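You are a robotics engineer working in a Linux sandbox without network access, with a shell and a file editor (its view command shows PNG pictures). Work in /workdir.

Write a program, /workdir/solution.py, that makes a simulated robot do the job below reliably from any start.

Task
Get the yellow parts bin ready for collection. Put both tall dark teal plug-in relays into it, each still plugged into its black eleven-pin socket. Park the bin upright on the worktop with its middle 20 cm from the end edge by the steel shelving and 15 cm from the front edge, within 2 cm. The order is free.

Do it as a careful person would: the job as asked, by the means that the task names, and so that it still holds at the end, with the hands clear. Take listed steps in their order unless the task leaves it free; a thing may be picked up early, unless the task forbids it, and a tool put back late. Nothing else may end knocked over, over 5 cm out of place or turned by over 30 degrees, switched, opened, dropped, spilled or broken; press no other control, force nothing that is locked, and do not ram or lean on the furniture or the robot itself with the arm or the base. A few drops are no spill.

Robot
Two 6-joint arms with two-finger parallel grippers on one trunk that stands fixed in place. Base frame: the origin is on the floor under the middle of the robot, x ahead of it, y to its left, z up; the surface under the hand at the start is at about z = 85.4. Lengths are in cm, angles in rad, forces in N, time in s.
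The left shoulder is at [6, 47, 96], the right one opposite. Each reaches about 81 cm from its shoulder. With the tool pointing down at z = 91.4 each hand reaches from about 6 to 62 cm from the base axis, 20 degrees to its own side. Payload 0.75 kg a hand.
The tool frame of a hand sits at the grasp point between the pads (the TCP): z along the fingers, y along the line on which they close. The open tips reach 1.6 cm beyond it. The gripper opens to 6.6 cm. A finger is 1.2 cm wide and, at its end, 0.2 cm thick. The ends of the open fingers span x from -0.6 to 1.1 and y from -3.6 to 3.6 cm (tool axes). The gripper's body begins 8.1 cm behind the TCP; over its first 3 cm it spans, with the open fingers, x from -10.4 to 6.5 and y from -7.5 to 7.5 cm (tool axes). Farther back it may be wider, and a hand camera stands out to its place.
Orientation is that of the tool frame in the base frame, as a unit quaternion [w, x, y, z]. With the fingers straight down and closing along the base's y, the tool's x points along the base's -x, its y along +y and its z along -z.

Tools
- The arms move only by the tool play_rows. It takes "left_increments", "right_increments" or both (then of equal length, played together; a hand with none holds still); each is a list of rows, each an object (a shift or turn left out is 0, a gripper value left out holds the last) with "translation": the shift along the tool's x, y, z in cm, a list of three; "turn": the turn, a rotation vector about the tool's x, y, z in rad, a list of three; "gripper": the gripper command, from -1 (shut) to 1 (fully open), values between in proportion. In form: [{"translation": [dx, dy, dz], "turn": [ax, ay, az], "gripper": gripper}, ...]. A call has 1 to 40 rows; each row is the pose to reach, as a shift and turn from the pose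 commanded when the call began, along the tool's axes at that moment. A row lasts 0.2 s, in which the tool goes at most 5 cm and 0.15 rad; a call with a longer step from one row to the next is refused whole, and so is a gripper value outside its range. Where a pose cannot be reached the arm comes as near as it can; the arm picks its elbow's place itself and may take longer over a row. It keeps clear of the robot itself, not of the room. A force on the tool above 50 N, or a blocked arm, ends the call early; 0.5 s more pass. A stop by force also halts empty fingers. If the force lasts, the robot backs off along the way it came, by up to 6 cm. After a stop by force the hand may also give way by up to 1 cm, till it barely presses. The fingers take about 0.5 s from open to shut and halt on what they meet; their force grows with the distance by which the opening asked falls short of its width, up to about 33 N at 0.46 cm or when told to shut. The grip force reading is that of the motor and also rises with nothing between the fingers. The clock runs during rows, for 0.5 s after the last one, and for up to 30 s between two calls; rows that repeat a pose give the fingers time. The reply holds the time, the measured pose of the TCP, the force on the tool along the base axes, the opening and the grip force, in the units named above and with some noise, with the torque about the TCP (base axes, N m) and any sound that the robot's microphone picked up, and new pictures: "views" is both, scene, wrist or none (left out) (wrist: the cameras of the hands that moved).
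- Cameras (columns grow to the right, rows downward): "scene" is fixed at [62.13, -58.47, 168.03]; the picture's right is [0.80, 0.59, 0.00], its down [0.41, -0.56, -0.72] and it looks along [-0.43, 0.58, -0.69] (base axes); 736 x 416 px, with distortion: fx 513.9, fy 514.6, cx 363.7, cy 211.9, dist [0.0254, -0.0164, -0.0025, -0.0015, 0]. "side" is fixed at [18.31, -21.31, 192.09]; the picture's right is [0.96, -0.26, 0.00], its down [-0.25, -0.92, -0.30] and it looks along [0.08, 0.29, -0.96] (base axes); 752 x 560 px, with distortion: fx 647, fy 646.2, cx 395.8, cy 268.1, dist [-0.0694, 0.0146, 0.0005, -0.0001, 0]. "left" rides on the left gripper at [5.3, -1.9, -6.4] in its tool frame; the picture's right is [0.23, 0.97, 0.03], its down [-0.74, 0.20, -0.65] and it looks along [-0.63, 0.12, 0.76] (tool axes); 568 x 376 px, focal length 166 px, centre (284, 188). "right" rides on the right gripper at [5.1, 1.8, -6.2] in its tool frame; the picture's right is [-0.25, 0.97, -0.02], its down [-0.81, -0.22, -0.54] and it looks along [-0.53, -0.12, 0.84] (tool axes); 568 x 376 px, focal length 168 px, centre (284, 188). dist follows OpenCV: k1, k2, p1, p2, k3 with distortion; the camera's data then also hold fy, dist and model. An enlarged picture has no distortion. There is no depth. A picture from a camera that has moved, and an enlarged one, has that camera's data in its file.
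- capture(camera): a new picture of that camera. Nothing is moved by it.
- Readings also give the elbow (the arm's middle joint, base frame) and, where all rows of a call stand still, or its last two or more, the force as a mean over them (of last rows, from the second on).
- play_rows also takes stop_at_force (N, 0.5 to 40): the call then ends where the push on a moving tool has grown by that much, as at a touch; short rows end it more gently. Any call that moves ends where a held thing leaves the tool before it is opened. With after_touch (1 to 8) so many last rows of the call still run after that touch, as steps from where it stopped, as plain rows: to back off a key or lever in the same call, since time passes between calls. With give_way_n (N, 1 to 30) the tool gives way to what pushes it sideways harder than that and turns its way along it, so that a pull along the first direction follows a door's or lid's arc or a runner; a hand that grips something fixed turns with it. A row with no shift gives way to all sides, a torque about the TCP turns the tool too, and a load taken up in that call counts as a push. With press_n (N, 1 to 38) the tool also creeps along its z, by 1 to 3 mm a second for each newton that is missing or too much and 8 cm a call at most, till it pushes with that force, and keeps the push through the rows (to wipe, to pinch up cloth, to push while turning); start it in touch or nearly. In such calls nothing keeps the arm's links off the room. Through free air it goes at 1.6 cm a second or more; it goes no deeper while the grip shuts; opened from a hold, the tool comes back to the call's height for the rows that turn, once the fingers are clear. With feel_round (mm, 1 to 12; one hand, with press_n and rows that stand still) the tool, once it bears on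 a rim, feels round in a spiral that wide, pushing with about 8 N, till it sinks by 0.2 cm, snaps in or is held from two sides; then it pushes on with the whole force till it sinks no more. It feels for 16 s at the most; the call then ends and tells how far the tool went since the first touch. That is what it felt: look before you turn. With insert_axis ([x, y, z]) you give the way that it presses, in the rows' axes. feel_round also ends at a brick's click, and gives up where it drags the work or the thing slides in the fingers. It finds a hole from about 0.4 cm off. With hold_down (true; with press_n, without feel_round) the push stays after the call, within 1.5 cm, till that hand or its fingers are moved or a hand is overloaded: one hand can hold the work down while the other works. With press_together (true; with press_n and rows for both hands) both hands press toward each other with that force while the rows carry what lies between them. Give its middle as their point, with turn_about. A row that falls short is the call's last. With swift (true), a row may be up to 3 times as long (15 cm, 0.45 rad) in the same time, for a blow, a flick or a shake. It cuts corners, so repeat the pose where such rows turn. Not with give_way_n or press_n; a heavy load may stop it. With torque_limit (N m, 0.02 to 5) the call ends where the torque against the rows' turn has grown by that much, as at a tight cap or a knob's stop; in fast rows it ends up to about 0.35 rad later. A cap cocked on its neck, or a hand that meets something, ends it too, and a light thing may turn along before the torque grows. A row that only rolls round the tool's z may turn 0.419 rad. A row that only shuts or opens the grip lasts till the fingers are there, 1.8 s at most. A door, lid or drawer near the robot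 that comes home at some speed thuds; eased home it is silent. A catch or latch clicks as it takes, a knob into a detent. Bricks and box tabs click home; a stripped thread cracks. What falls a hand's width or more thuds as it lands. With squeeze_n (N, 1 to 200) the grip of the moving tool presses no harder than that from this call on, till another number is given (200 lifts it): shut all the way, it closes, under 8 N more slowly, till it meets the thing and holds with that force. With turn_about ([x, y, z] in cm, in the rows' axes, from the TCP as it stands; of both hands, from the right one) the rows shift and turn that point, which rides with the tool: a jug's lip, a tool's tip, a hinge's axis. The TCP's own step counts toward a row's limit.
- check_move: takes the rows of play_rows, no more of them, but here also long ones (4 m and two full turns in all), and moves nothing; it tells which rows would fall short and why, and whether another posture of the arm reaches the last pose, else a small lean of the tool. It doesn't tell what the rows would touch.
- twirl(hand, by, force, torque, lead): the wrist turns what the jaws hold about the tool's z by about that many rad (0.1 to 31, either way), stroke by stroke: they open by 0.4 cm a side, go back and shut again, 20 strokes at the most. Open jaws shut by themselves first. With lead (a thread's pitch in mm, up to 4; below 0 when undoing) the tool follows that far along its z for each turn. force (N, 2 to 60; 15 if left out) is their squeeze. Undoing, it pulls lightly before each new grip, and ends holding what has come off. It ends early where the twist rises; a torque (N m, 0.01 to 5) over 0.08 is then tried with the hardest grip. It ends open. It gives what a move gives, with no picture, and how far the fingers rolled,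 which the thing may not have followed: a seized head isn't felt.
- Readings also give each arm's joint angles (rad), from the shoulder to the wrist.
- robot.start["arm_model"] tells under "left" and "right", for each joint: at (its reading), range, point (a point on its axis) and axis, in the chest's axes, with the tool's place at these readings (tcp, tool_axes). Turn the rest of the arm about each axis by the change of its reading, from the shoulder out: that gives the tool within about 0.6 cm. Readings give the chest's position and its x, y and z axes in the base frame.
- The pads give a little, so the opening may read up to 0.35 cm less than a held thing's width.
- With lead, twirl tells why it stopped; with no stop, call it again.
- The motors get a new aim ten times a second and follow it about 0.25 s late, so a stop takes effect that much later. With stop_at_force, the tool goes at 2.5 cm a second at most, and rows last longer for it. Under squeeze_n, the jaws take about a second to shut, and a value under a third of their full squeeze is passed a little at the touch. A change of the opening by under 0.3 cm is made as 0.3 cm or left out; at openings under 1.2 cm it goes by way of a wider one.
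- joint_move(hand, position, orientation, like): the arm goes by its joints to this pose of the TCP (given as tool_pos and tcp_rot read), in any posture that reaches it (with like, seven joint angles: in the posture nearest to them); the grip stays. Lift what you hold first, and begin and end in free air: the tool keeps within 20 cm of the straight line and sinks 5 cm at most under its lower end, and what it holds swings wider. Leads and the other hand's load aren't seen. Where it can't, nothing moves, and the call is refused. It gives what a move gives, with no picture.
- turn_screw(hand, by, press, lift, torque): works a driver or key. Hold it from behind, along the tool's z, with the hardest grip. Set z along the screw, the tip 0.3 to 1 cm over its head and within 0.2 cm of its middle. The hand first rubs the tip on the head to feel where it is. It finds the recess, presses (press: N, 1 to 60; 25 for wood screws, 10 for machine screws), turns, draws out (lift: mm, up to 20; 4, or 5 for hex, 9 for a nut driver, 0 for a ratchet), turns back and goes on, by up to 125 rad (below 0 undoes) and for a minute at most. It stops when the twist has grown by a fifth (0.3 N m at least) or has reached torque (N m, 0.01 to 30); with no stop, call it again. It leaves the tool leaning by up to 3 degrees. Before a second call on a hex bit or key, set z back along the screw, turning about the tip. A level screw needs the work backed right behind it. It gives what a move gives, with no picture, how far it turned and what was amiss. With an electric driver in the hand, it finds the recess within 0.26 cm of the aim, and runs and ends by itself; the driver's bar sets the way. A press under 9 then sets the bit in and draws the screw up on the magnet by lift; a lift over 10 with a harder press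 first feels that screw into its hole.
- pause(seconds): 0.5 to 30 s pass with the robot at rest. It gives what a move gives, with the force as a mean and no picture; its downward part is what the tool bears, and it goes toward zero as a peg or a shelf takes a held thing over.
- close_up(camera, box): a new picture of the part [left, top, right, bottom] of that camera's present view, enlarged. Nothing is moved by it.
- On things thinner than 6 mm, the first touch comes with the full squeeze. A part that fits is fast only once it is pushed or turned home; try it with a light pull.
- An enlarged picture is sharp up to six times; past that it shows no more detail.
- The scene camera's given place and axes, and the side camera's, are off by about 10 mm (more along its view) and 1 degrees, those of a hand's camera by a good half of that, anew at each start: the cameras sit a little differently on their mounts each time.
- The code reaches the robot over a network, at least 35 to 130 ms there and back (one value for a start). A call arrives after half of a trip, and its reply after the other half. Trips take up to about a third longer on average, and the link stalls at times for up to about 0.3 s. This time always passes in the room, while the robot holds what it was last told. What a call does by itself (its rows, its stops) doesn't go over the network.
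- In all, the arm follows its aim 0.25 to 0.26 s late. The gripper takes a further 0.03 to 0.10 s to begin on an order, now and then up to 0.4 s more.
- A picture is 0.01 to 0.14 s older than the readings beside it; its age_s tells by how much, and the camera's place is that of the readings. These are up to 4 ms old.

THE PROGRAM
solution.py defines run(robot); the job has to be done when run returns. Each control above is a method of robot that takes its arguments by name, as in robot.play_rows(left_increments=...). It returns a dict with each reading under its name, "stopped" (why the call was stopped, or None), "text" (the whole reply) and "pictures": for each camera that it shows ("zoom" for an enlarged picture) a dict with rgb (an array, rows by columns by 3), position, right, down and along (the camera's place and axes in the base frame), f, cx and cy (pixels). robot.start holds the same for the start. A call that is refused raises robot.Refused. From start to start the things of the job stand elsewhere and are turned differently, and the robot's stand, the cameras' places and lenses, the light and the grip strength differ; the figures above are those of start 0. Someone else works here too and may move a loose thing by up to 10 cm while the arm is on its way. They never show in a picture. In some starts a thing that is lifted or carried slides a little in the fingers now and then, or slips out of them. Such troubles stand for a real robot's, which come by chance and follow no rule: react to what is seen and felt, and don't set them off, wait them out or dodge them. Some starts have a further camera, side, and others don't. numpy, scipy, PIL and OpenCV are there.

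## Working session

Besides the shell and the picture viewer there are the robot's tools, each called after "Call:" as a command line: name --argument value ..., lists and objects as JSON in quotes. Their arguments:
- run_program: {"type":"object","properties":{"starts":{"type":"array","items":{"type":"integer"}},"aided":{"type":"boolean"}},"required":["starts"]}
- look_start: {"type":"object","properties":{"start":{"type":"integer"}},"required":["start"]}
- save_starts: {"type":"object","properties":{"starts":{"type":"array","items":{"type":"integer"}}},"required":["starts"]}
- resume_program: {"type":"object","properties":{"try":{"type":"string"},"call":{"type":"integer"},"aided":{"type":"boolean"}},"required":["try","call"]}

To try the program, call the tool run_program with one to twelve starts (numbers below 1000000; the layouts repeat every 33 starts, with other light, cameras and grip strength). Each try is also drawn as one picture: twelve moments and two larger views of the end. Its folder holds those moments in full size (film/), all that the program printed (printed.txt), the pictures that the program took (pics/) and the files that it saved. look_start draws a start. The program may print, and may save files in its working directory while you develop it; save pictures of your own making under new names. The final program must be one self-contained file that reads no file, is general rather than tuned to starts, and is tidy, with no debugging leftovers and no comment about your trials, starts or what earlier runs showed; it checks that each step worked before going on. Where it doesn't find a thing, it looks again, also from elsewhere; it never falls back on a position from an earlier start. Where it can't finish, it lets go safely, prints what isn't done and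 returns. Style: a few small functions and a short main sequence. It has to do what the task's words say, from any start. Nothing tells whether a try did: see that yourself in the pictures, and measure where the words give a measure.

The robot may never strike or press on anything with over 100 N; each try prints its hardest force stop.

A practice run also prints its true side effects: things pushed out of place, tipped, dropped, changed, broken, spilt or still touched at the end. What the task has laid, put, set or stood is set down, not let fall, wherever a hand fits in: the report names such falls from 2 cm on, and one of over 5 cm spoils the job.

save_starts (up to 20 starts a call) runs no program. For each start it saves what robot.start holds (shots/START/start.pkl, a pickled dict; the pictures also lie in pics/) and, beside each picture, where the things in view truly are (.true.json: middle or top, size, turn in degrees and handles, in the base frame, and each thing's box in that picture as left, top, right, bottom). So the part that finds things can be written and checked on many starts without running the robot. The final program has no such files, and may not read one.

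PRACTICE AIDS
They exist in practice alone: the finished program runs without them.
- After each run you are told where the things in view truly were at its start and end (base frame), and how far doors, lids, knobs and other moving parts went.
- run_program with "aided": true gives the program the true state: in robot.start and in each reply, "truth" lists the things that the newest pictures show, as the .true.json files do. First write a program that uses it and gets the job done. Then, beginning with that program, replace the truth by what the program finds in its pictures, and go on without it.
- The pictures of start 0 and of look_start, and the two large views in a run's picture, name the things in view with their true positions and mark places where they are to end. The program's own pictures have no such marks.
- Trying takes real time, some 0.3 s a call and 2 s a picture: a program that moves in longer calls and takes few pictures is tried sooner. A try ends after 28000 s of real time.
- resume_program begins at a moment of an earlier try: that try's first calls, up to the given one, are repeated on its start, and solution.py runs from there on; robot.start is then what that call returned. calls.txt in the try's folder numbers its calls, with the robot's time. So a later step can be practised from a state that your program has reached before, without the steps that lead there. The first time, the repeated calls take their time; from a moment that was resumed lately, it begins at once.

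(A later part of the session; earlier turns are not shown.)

View /tmp/f_23132.png

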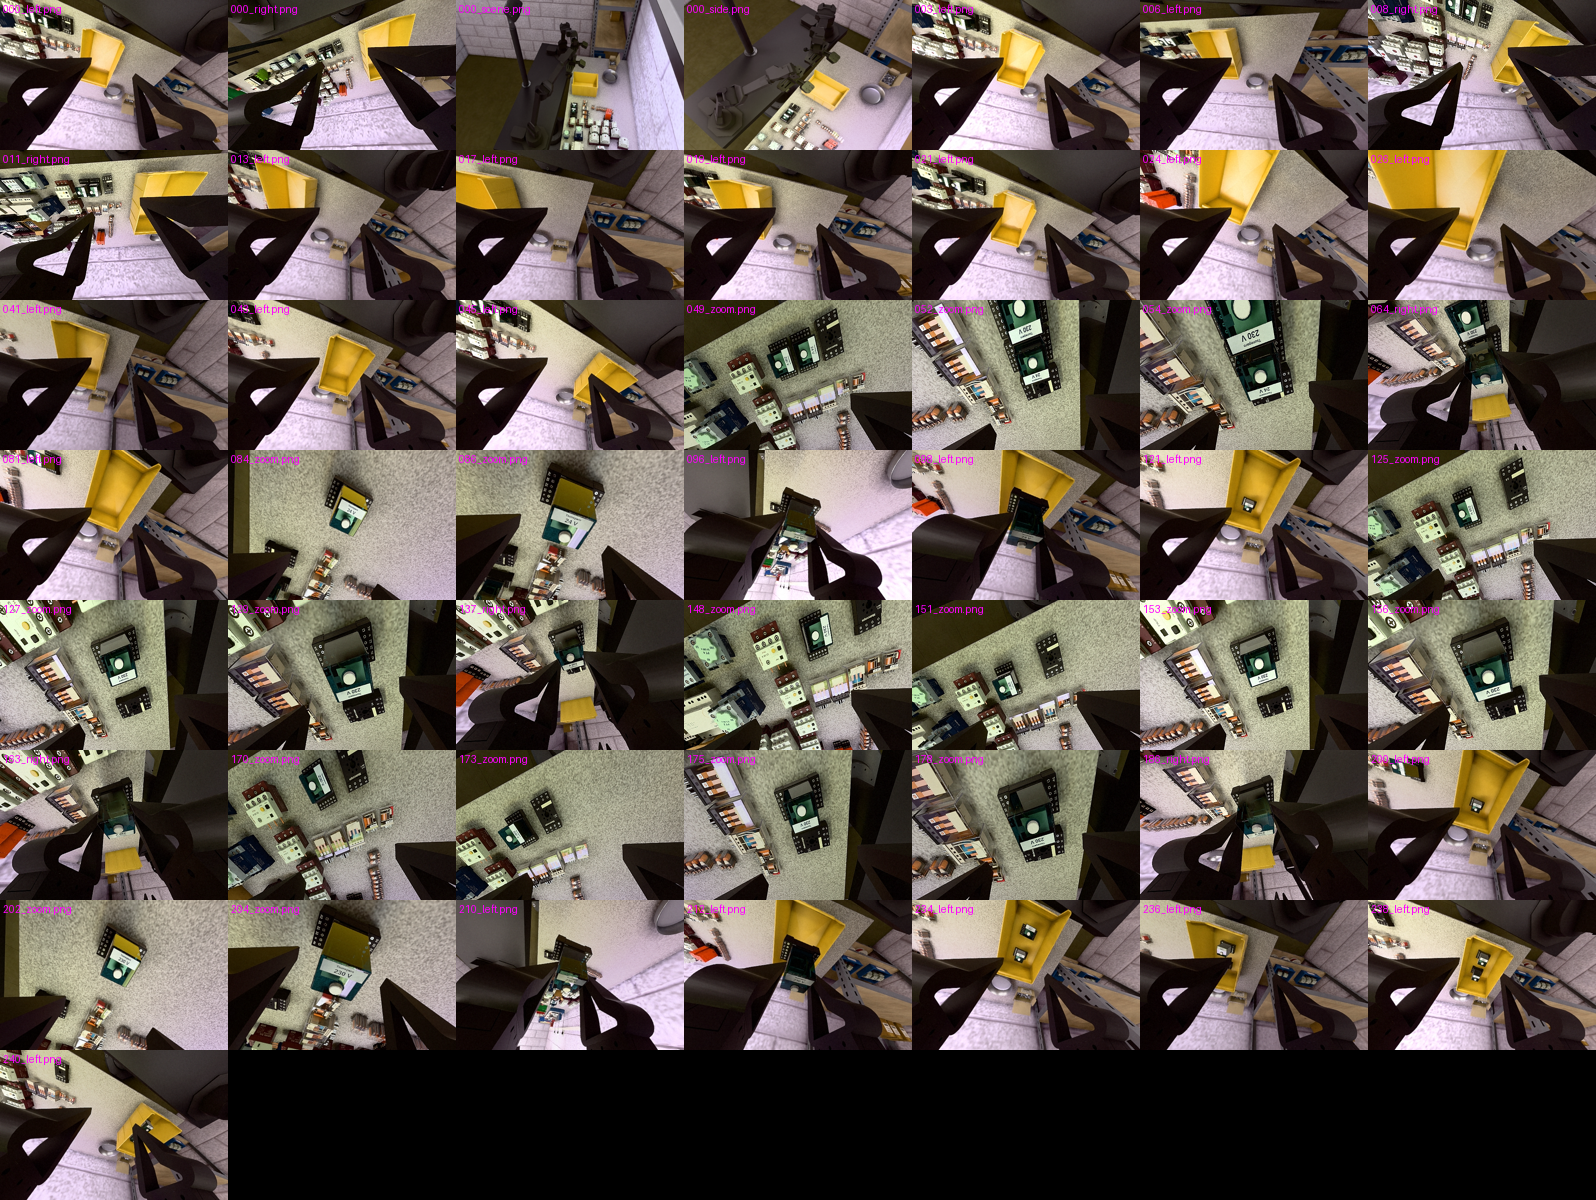

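View /tmp/f_23117.png

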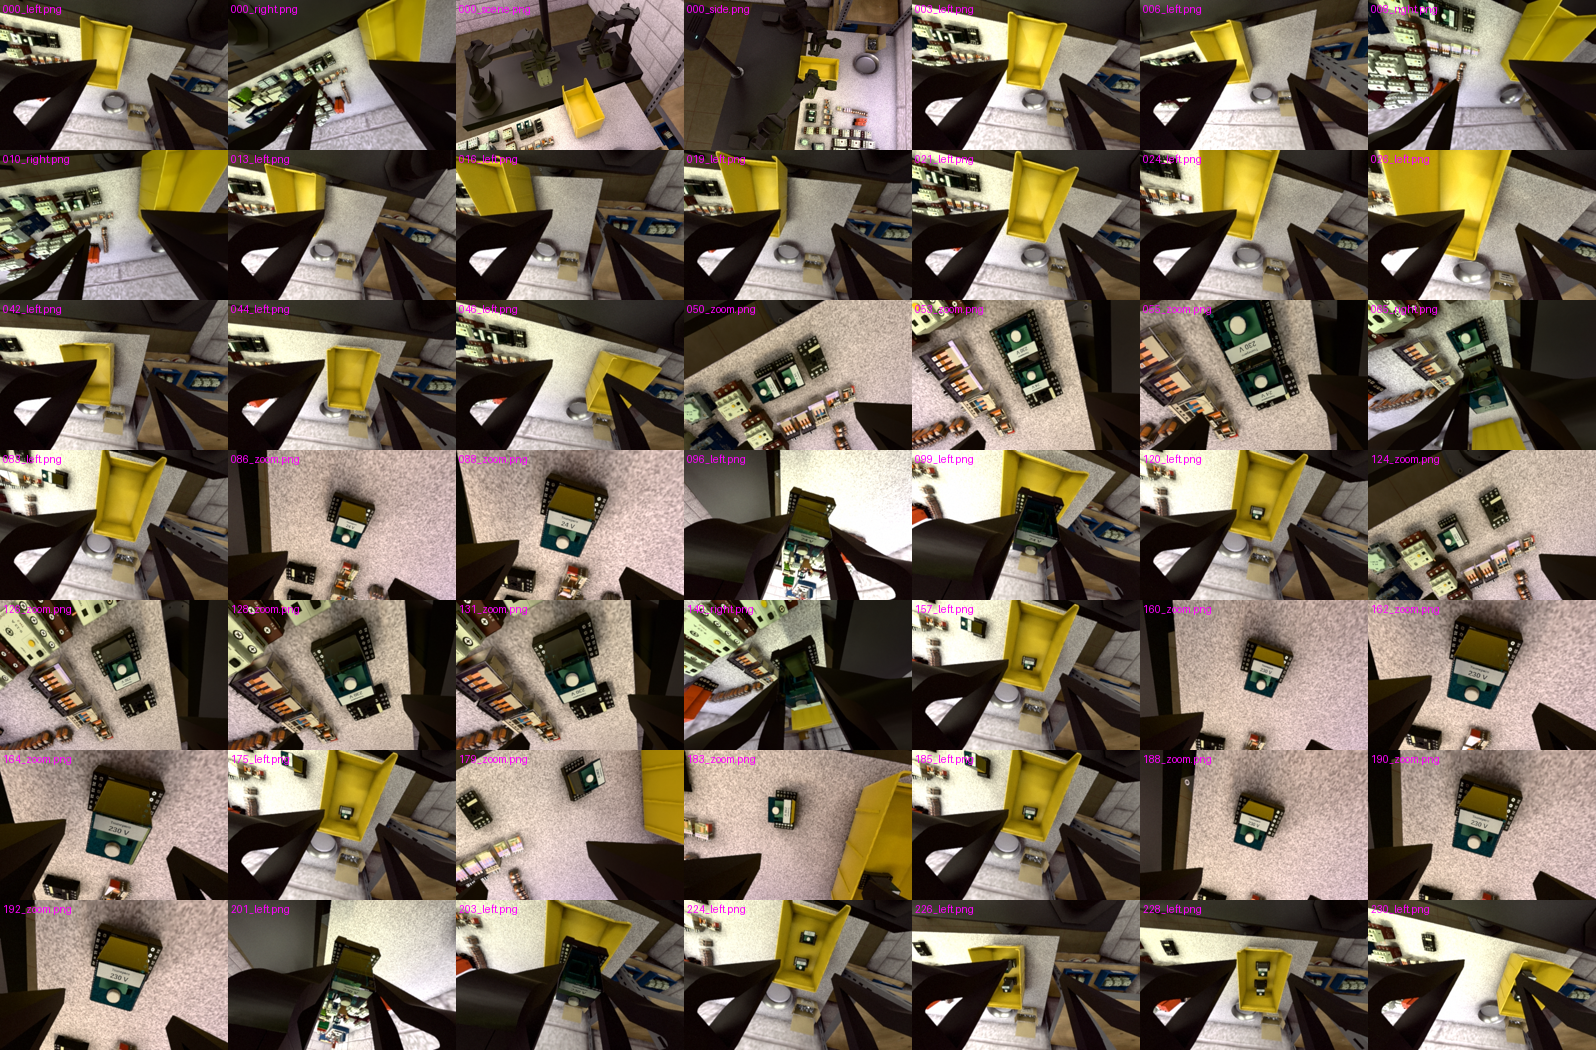

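View /tmp/f_23104.png

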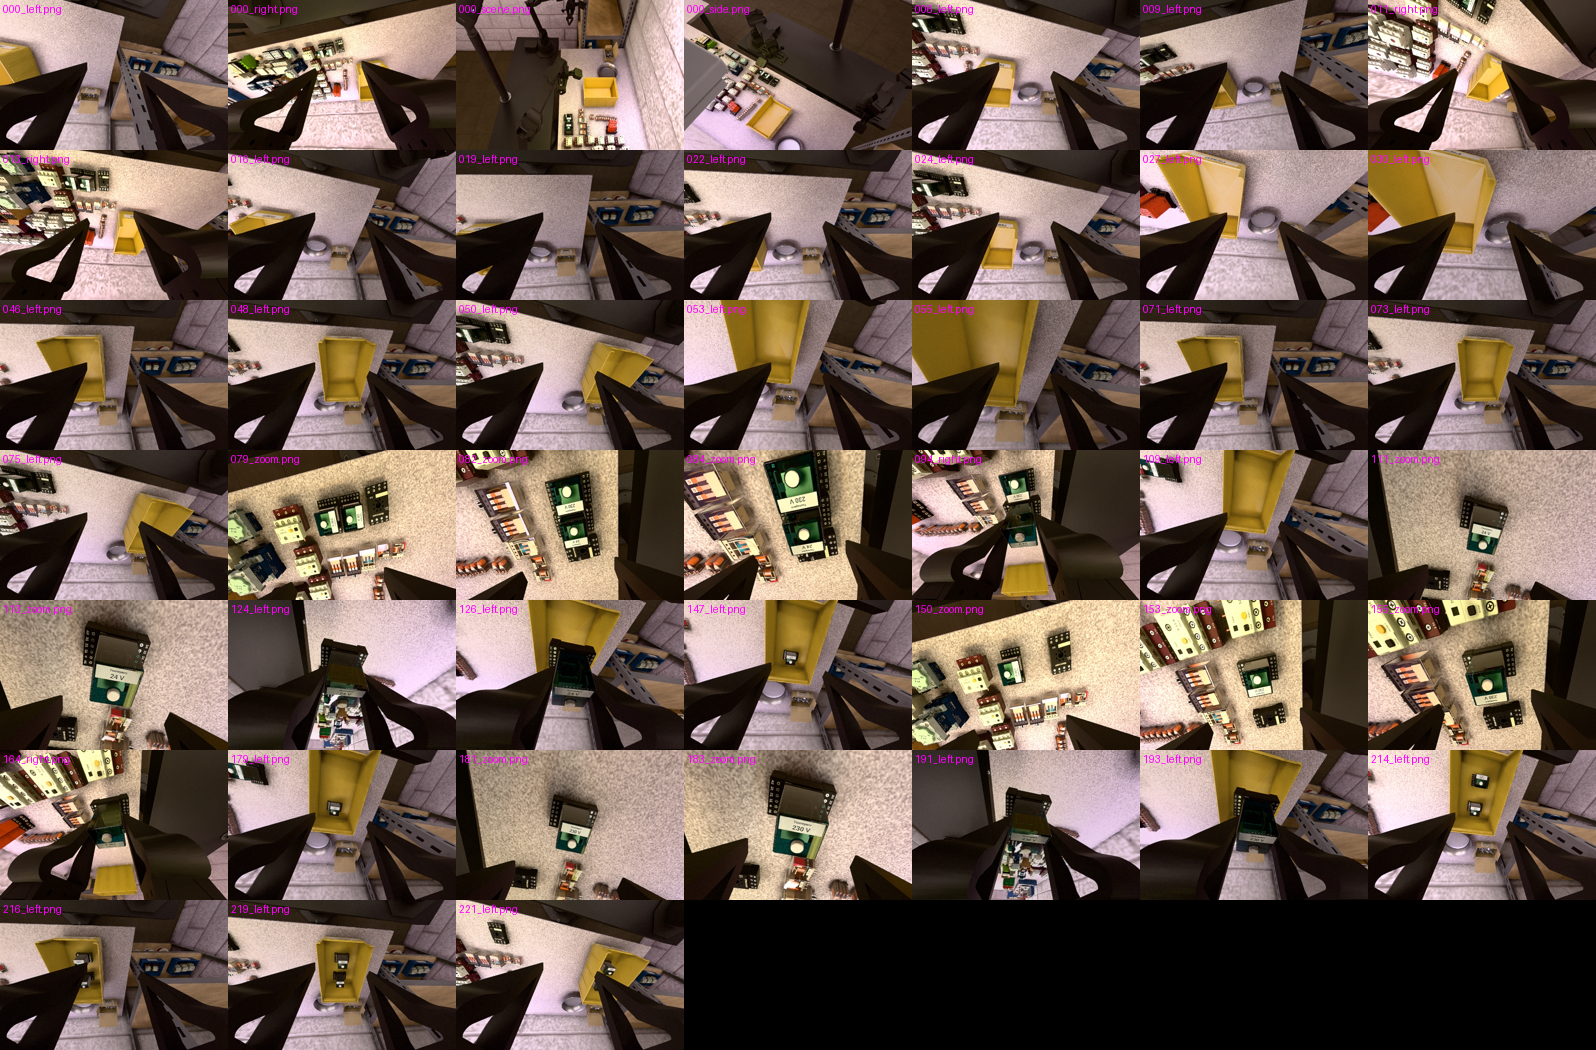

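View /tmp/f_23113.png

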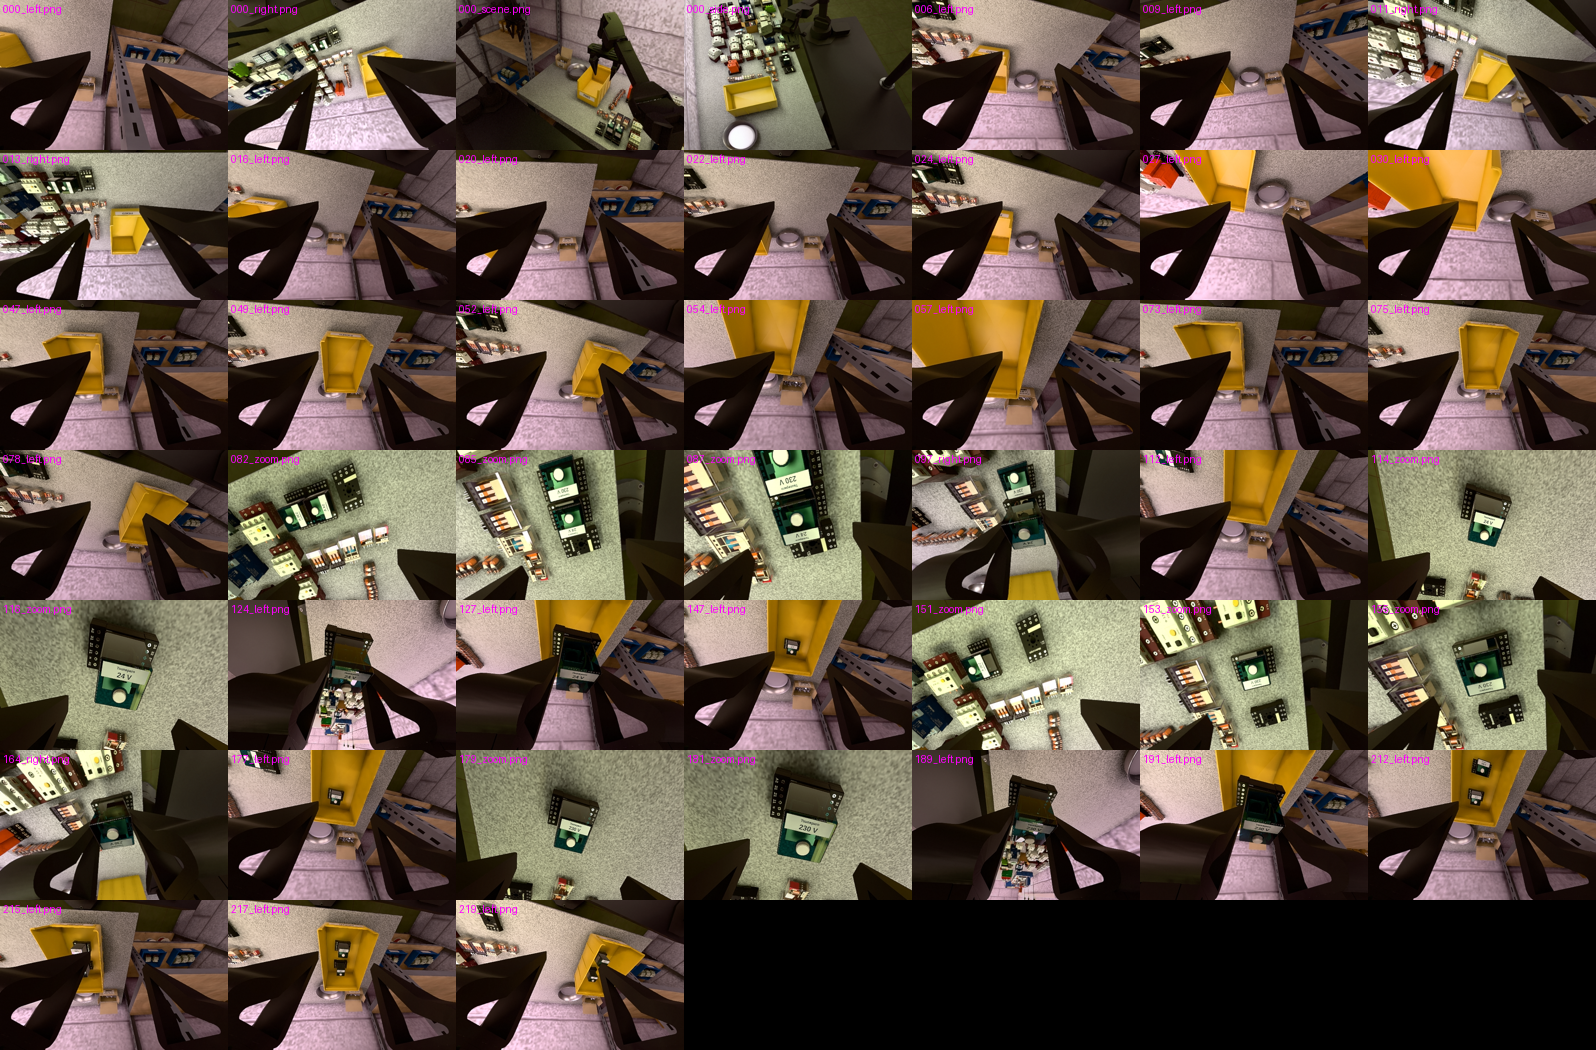

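View /tmp/f_23121.png

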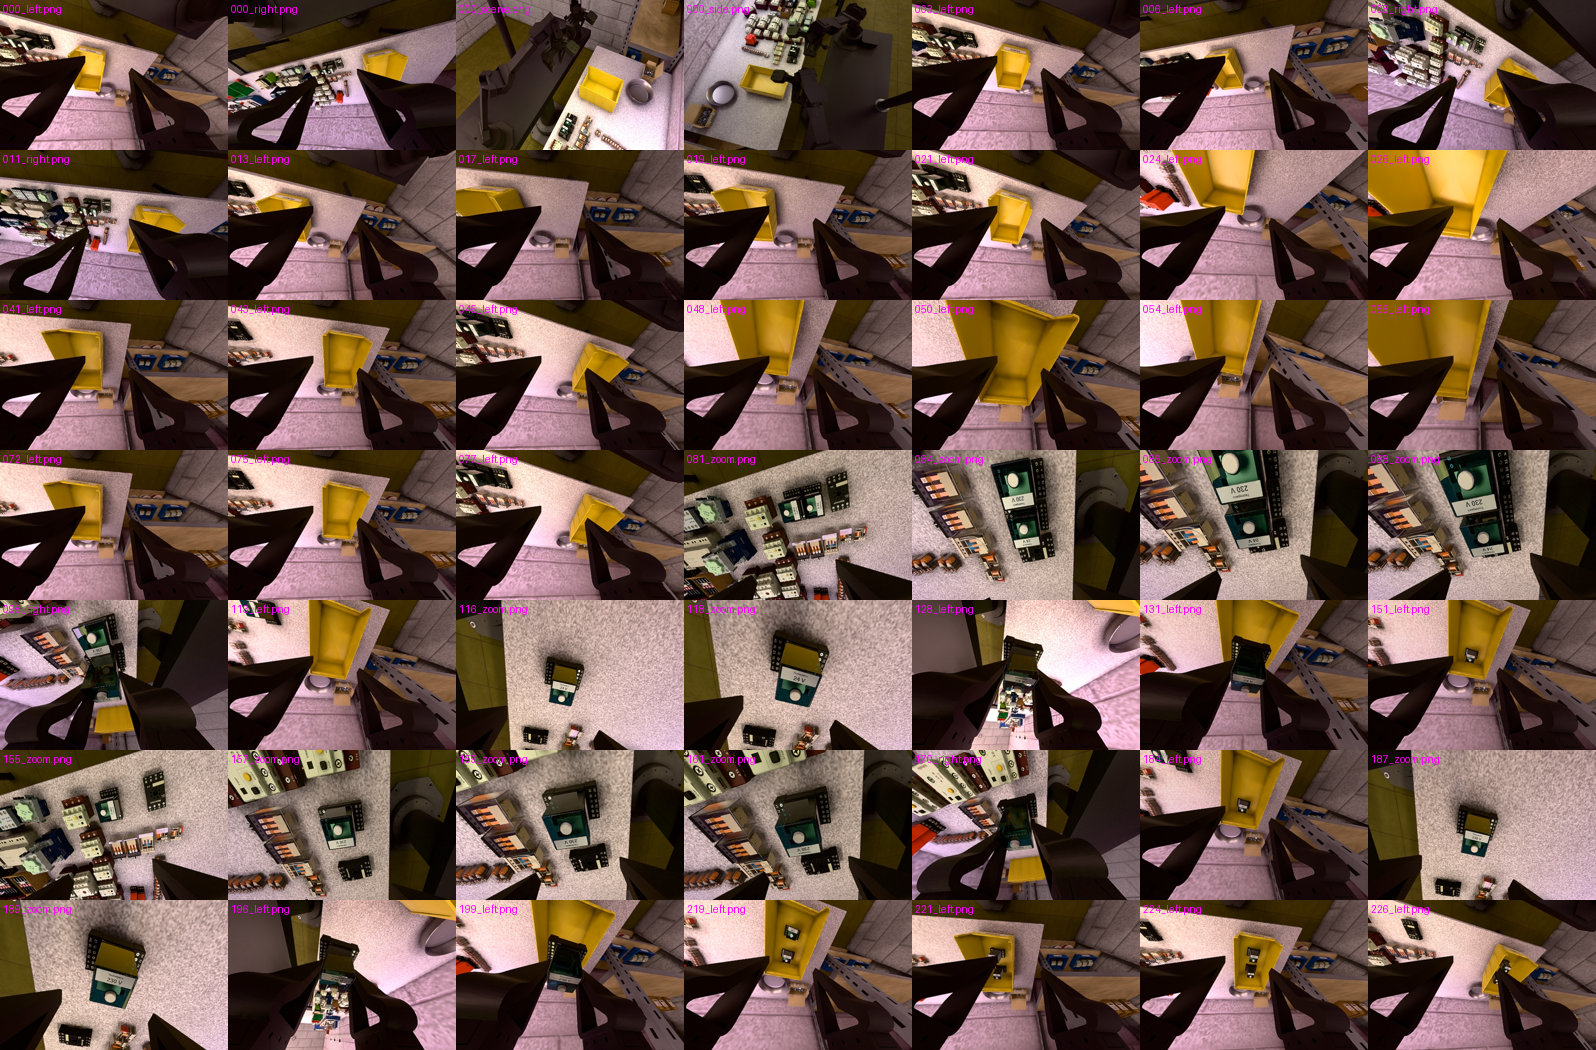

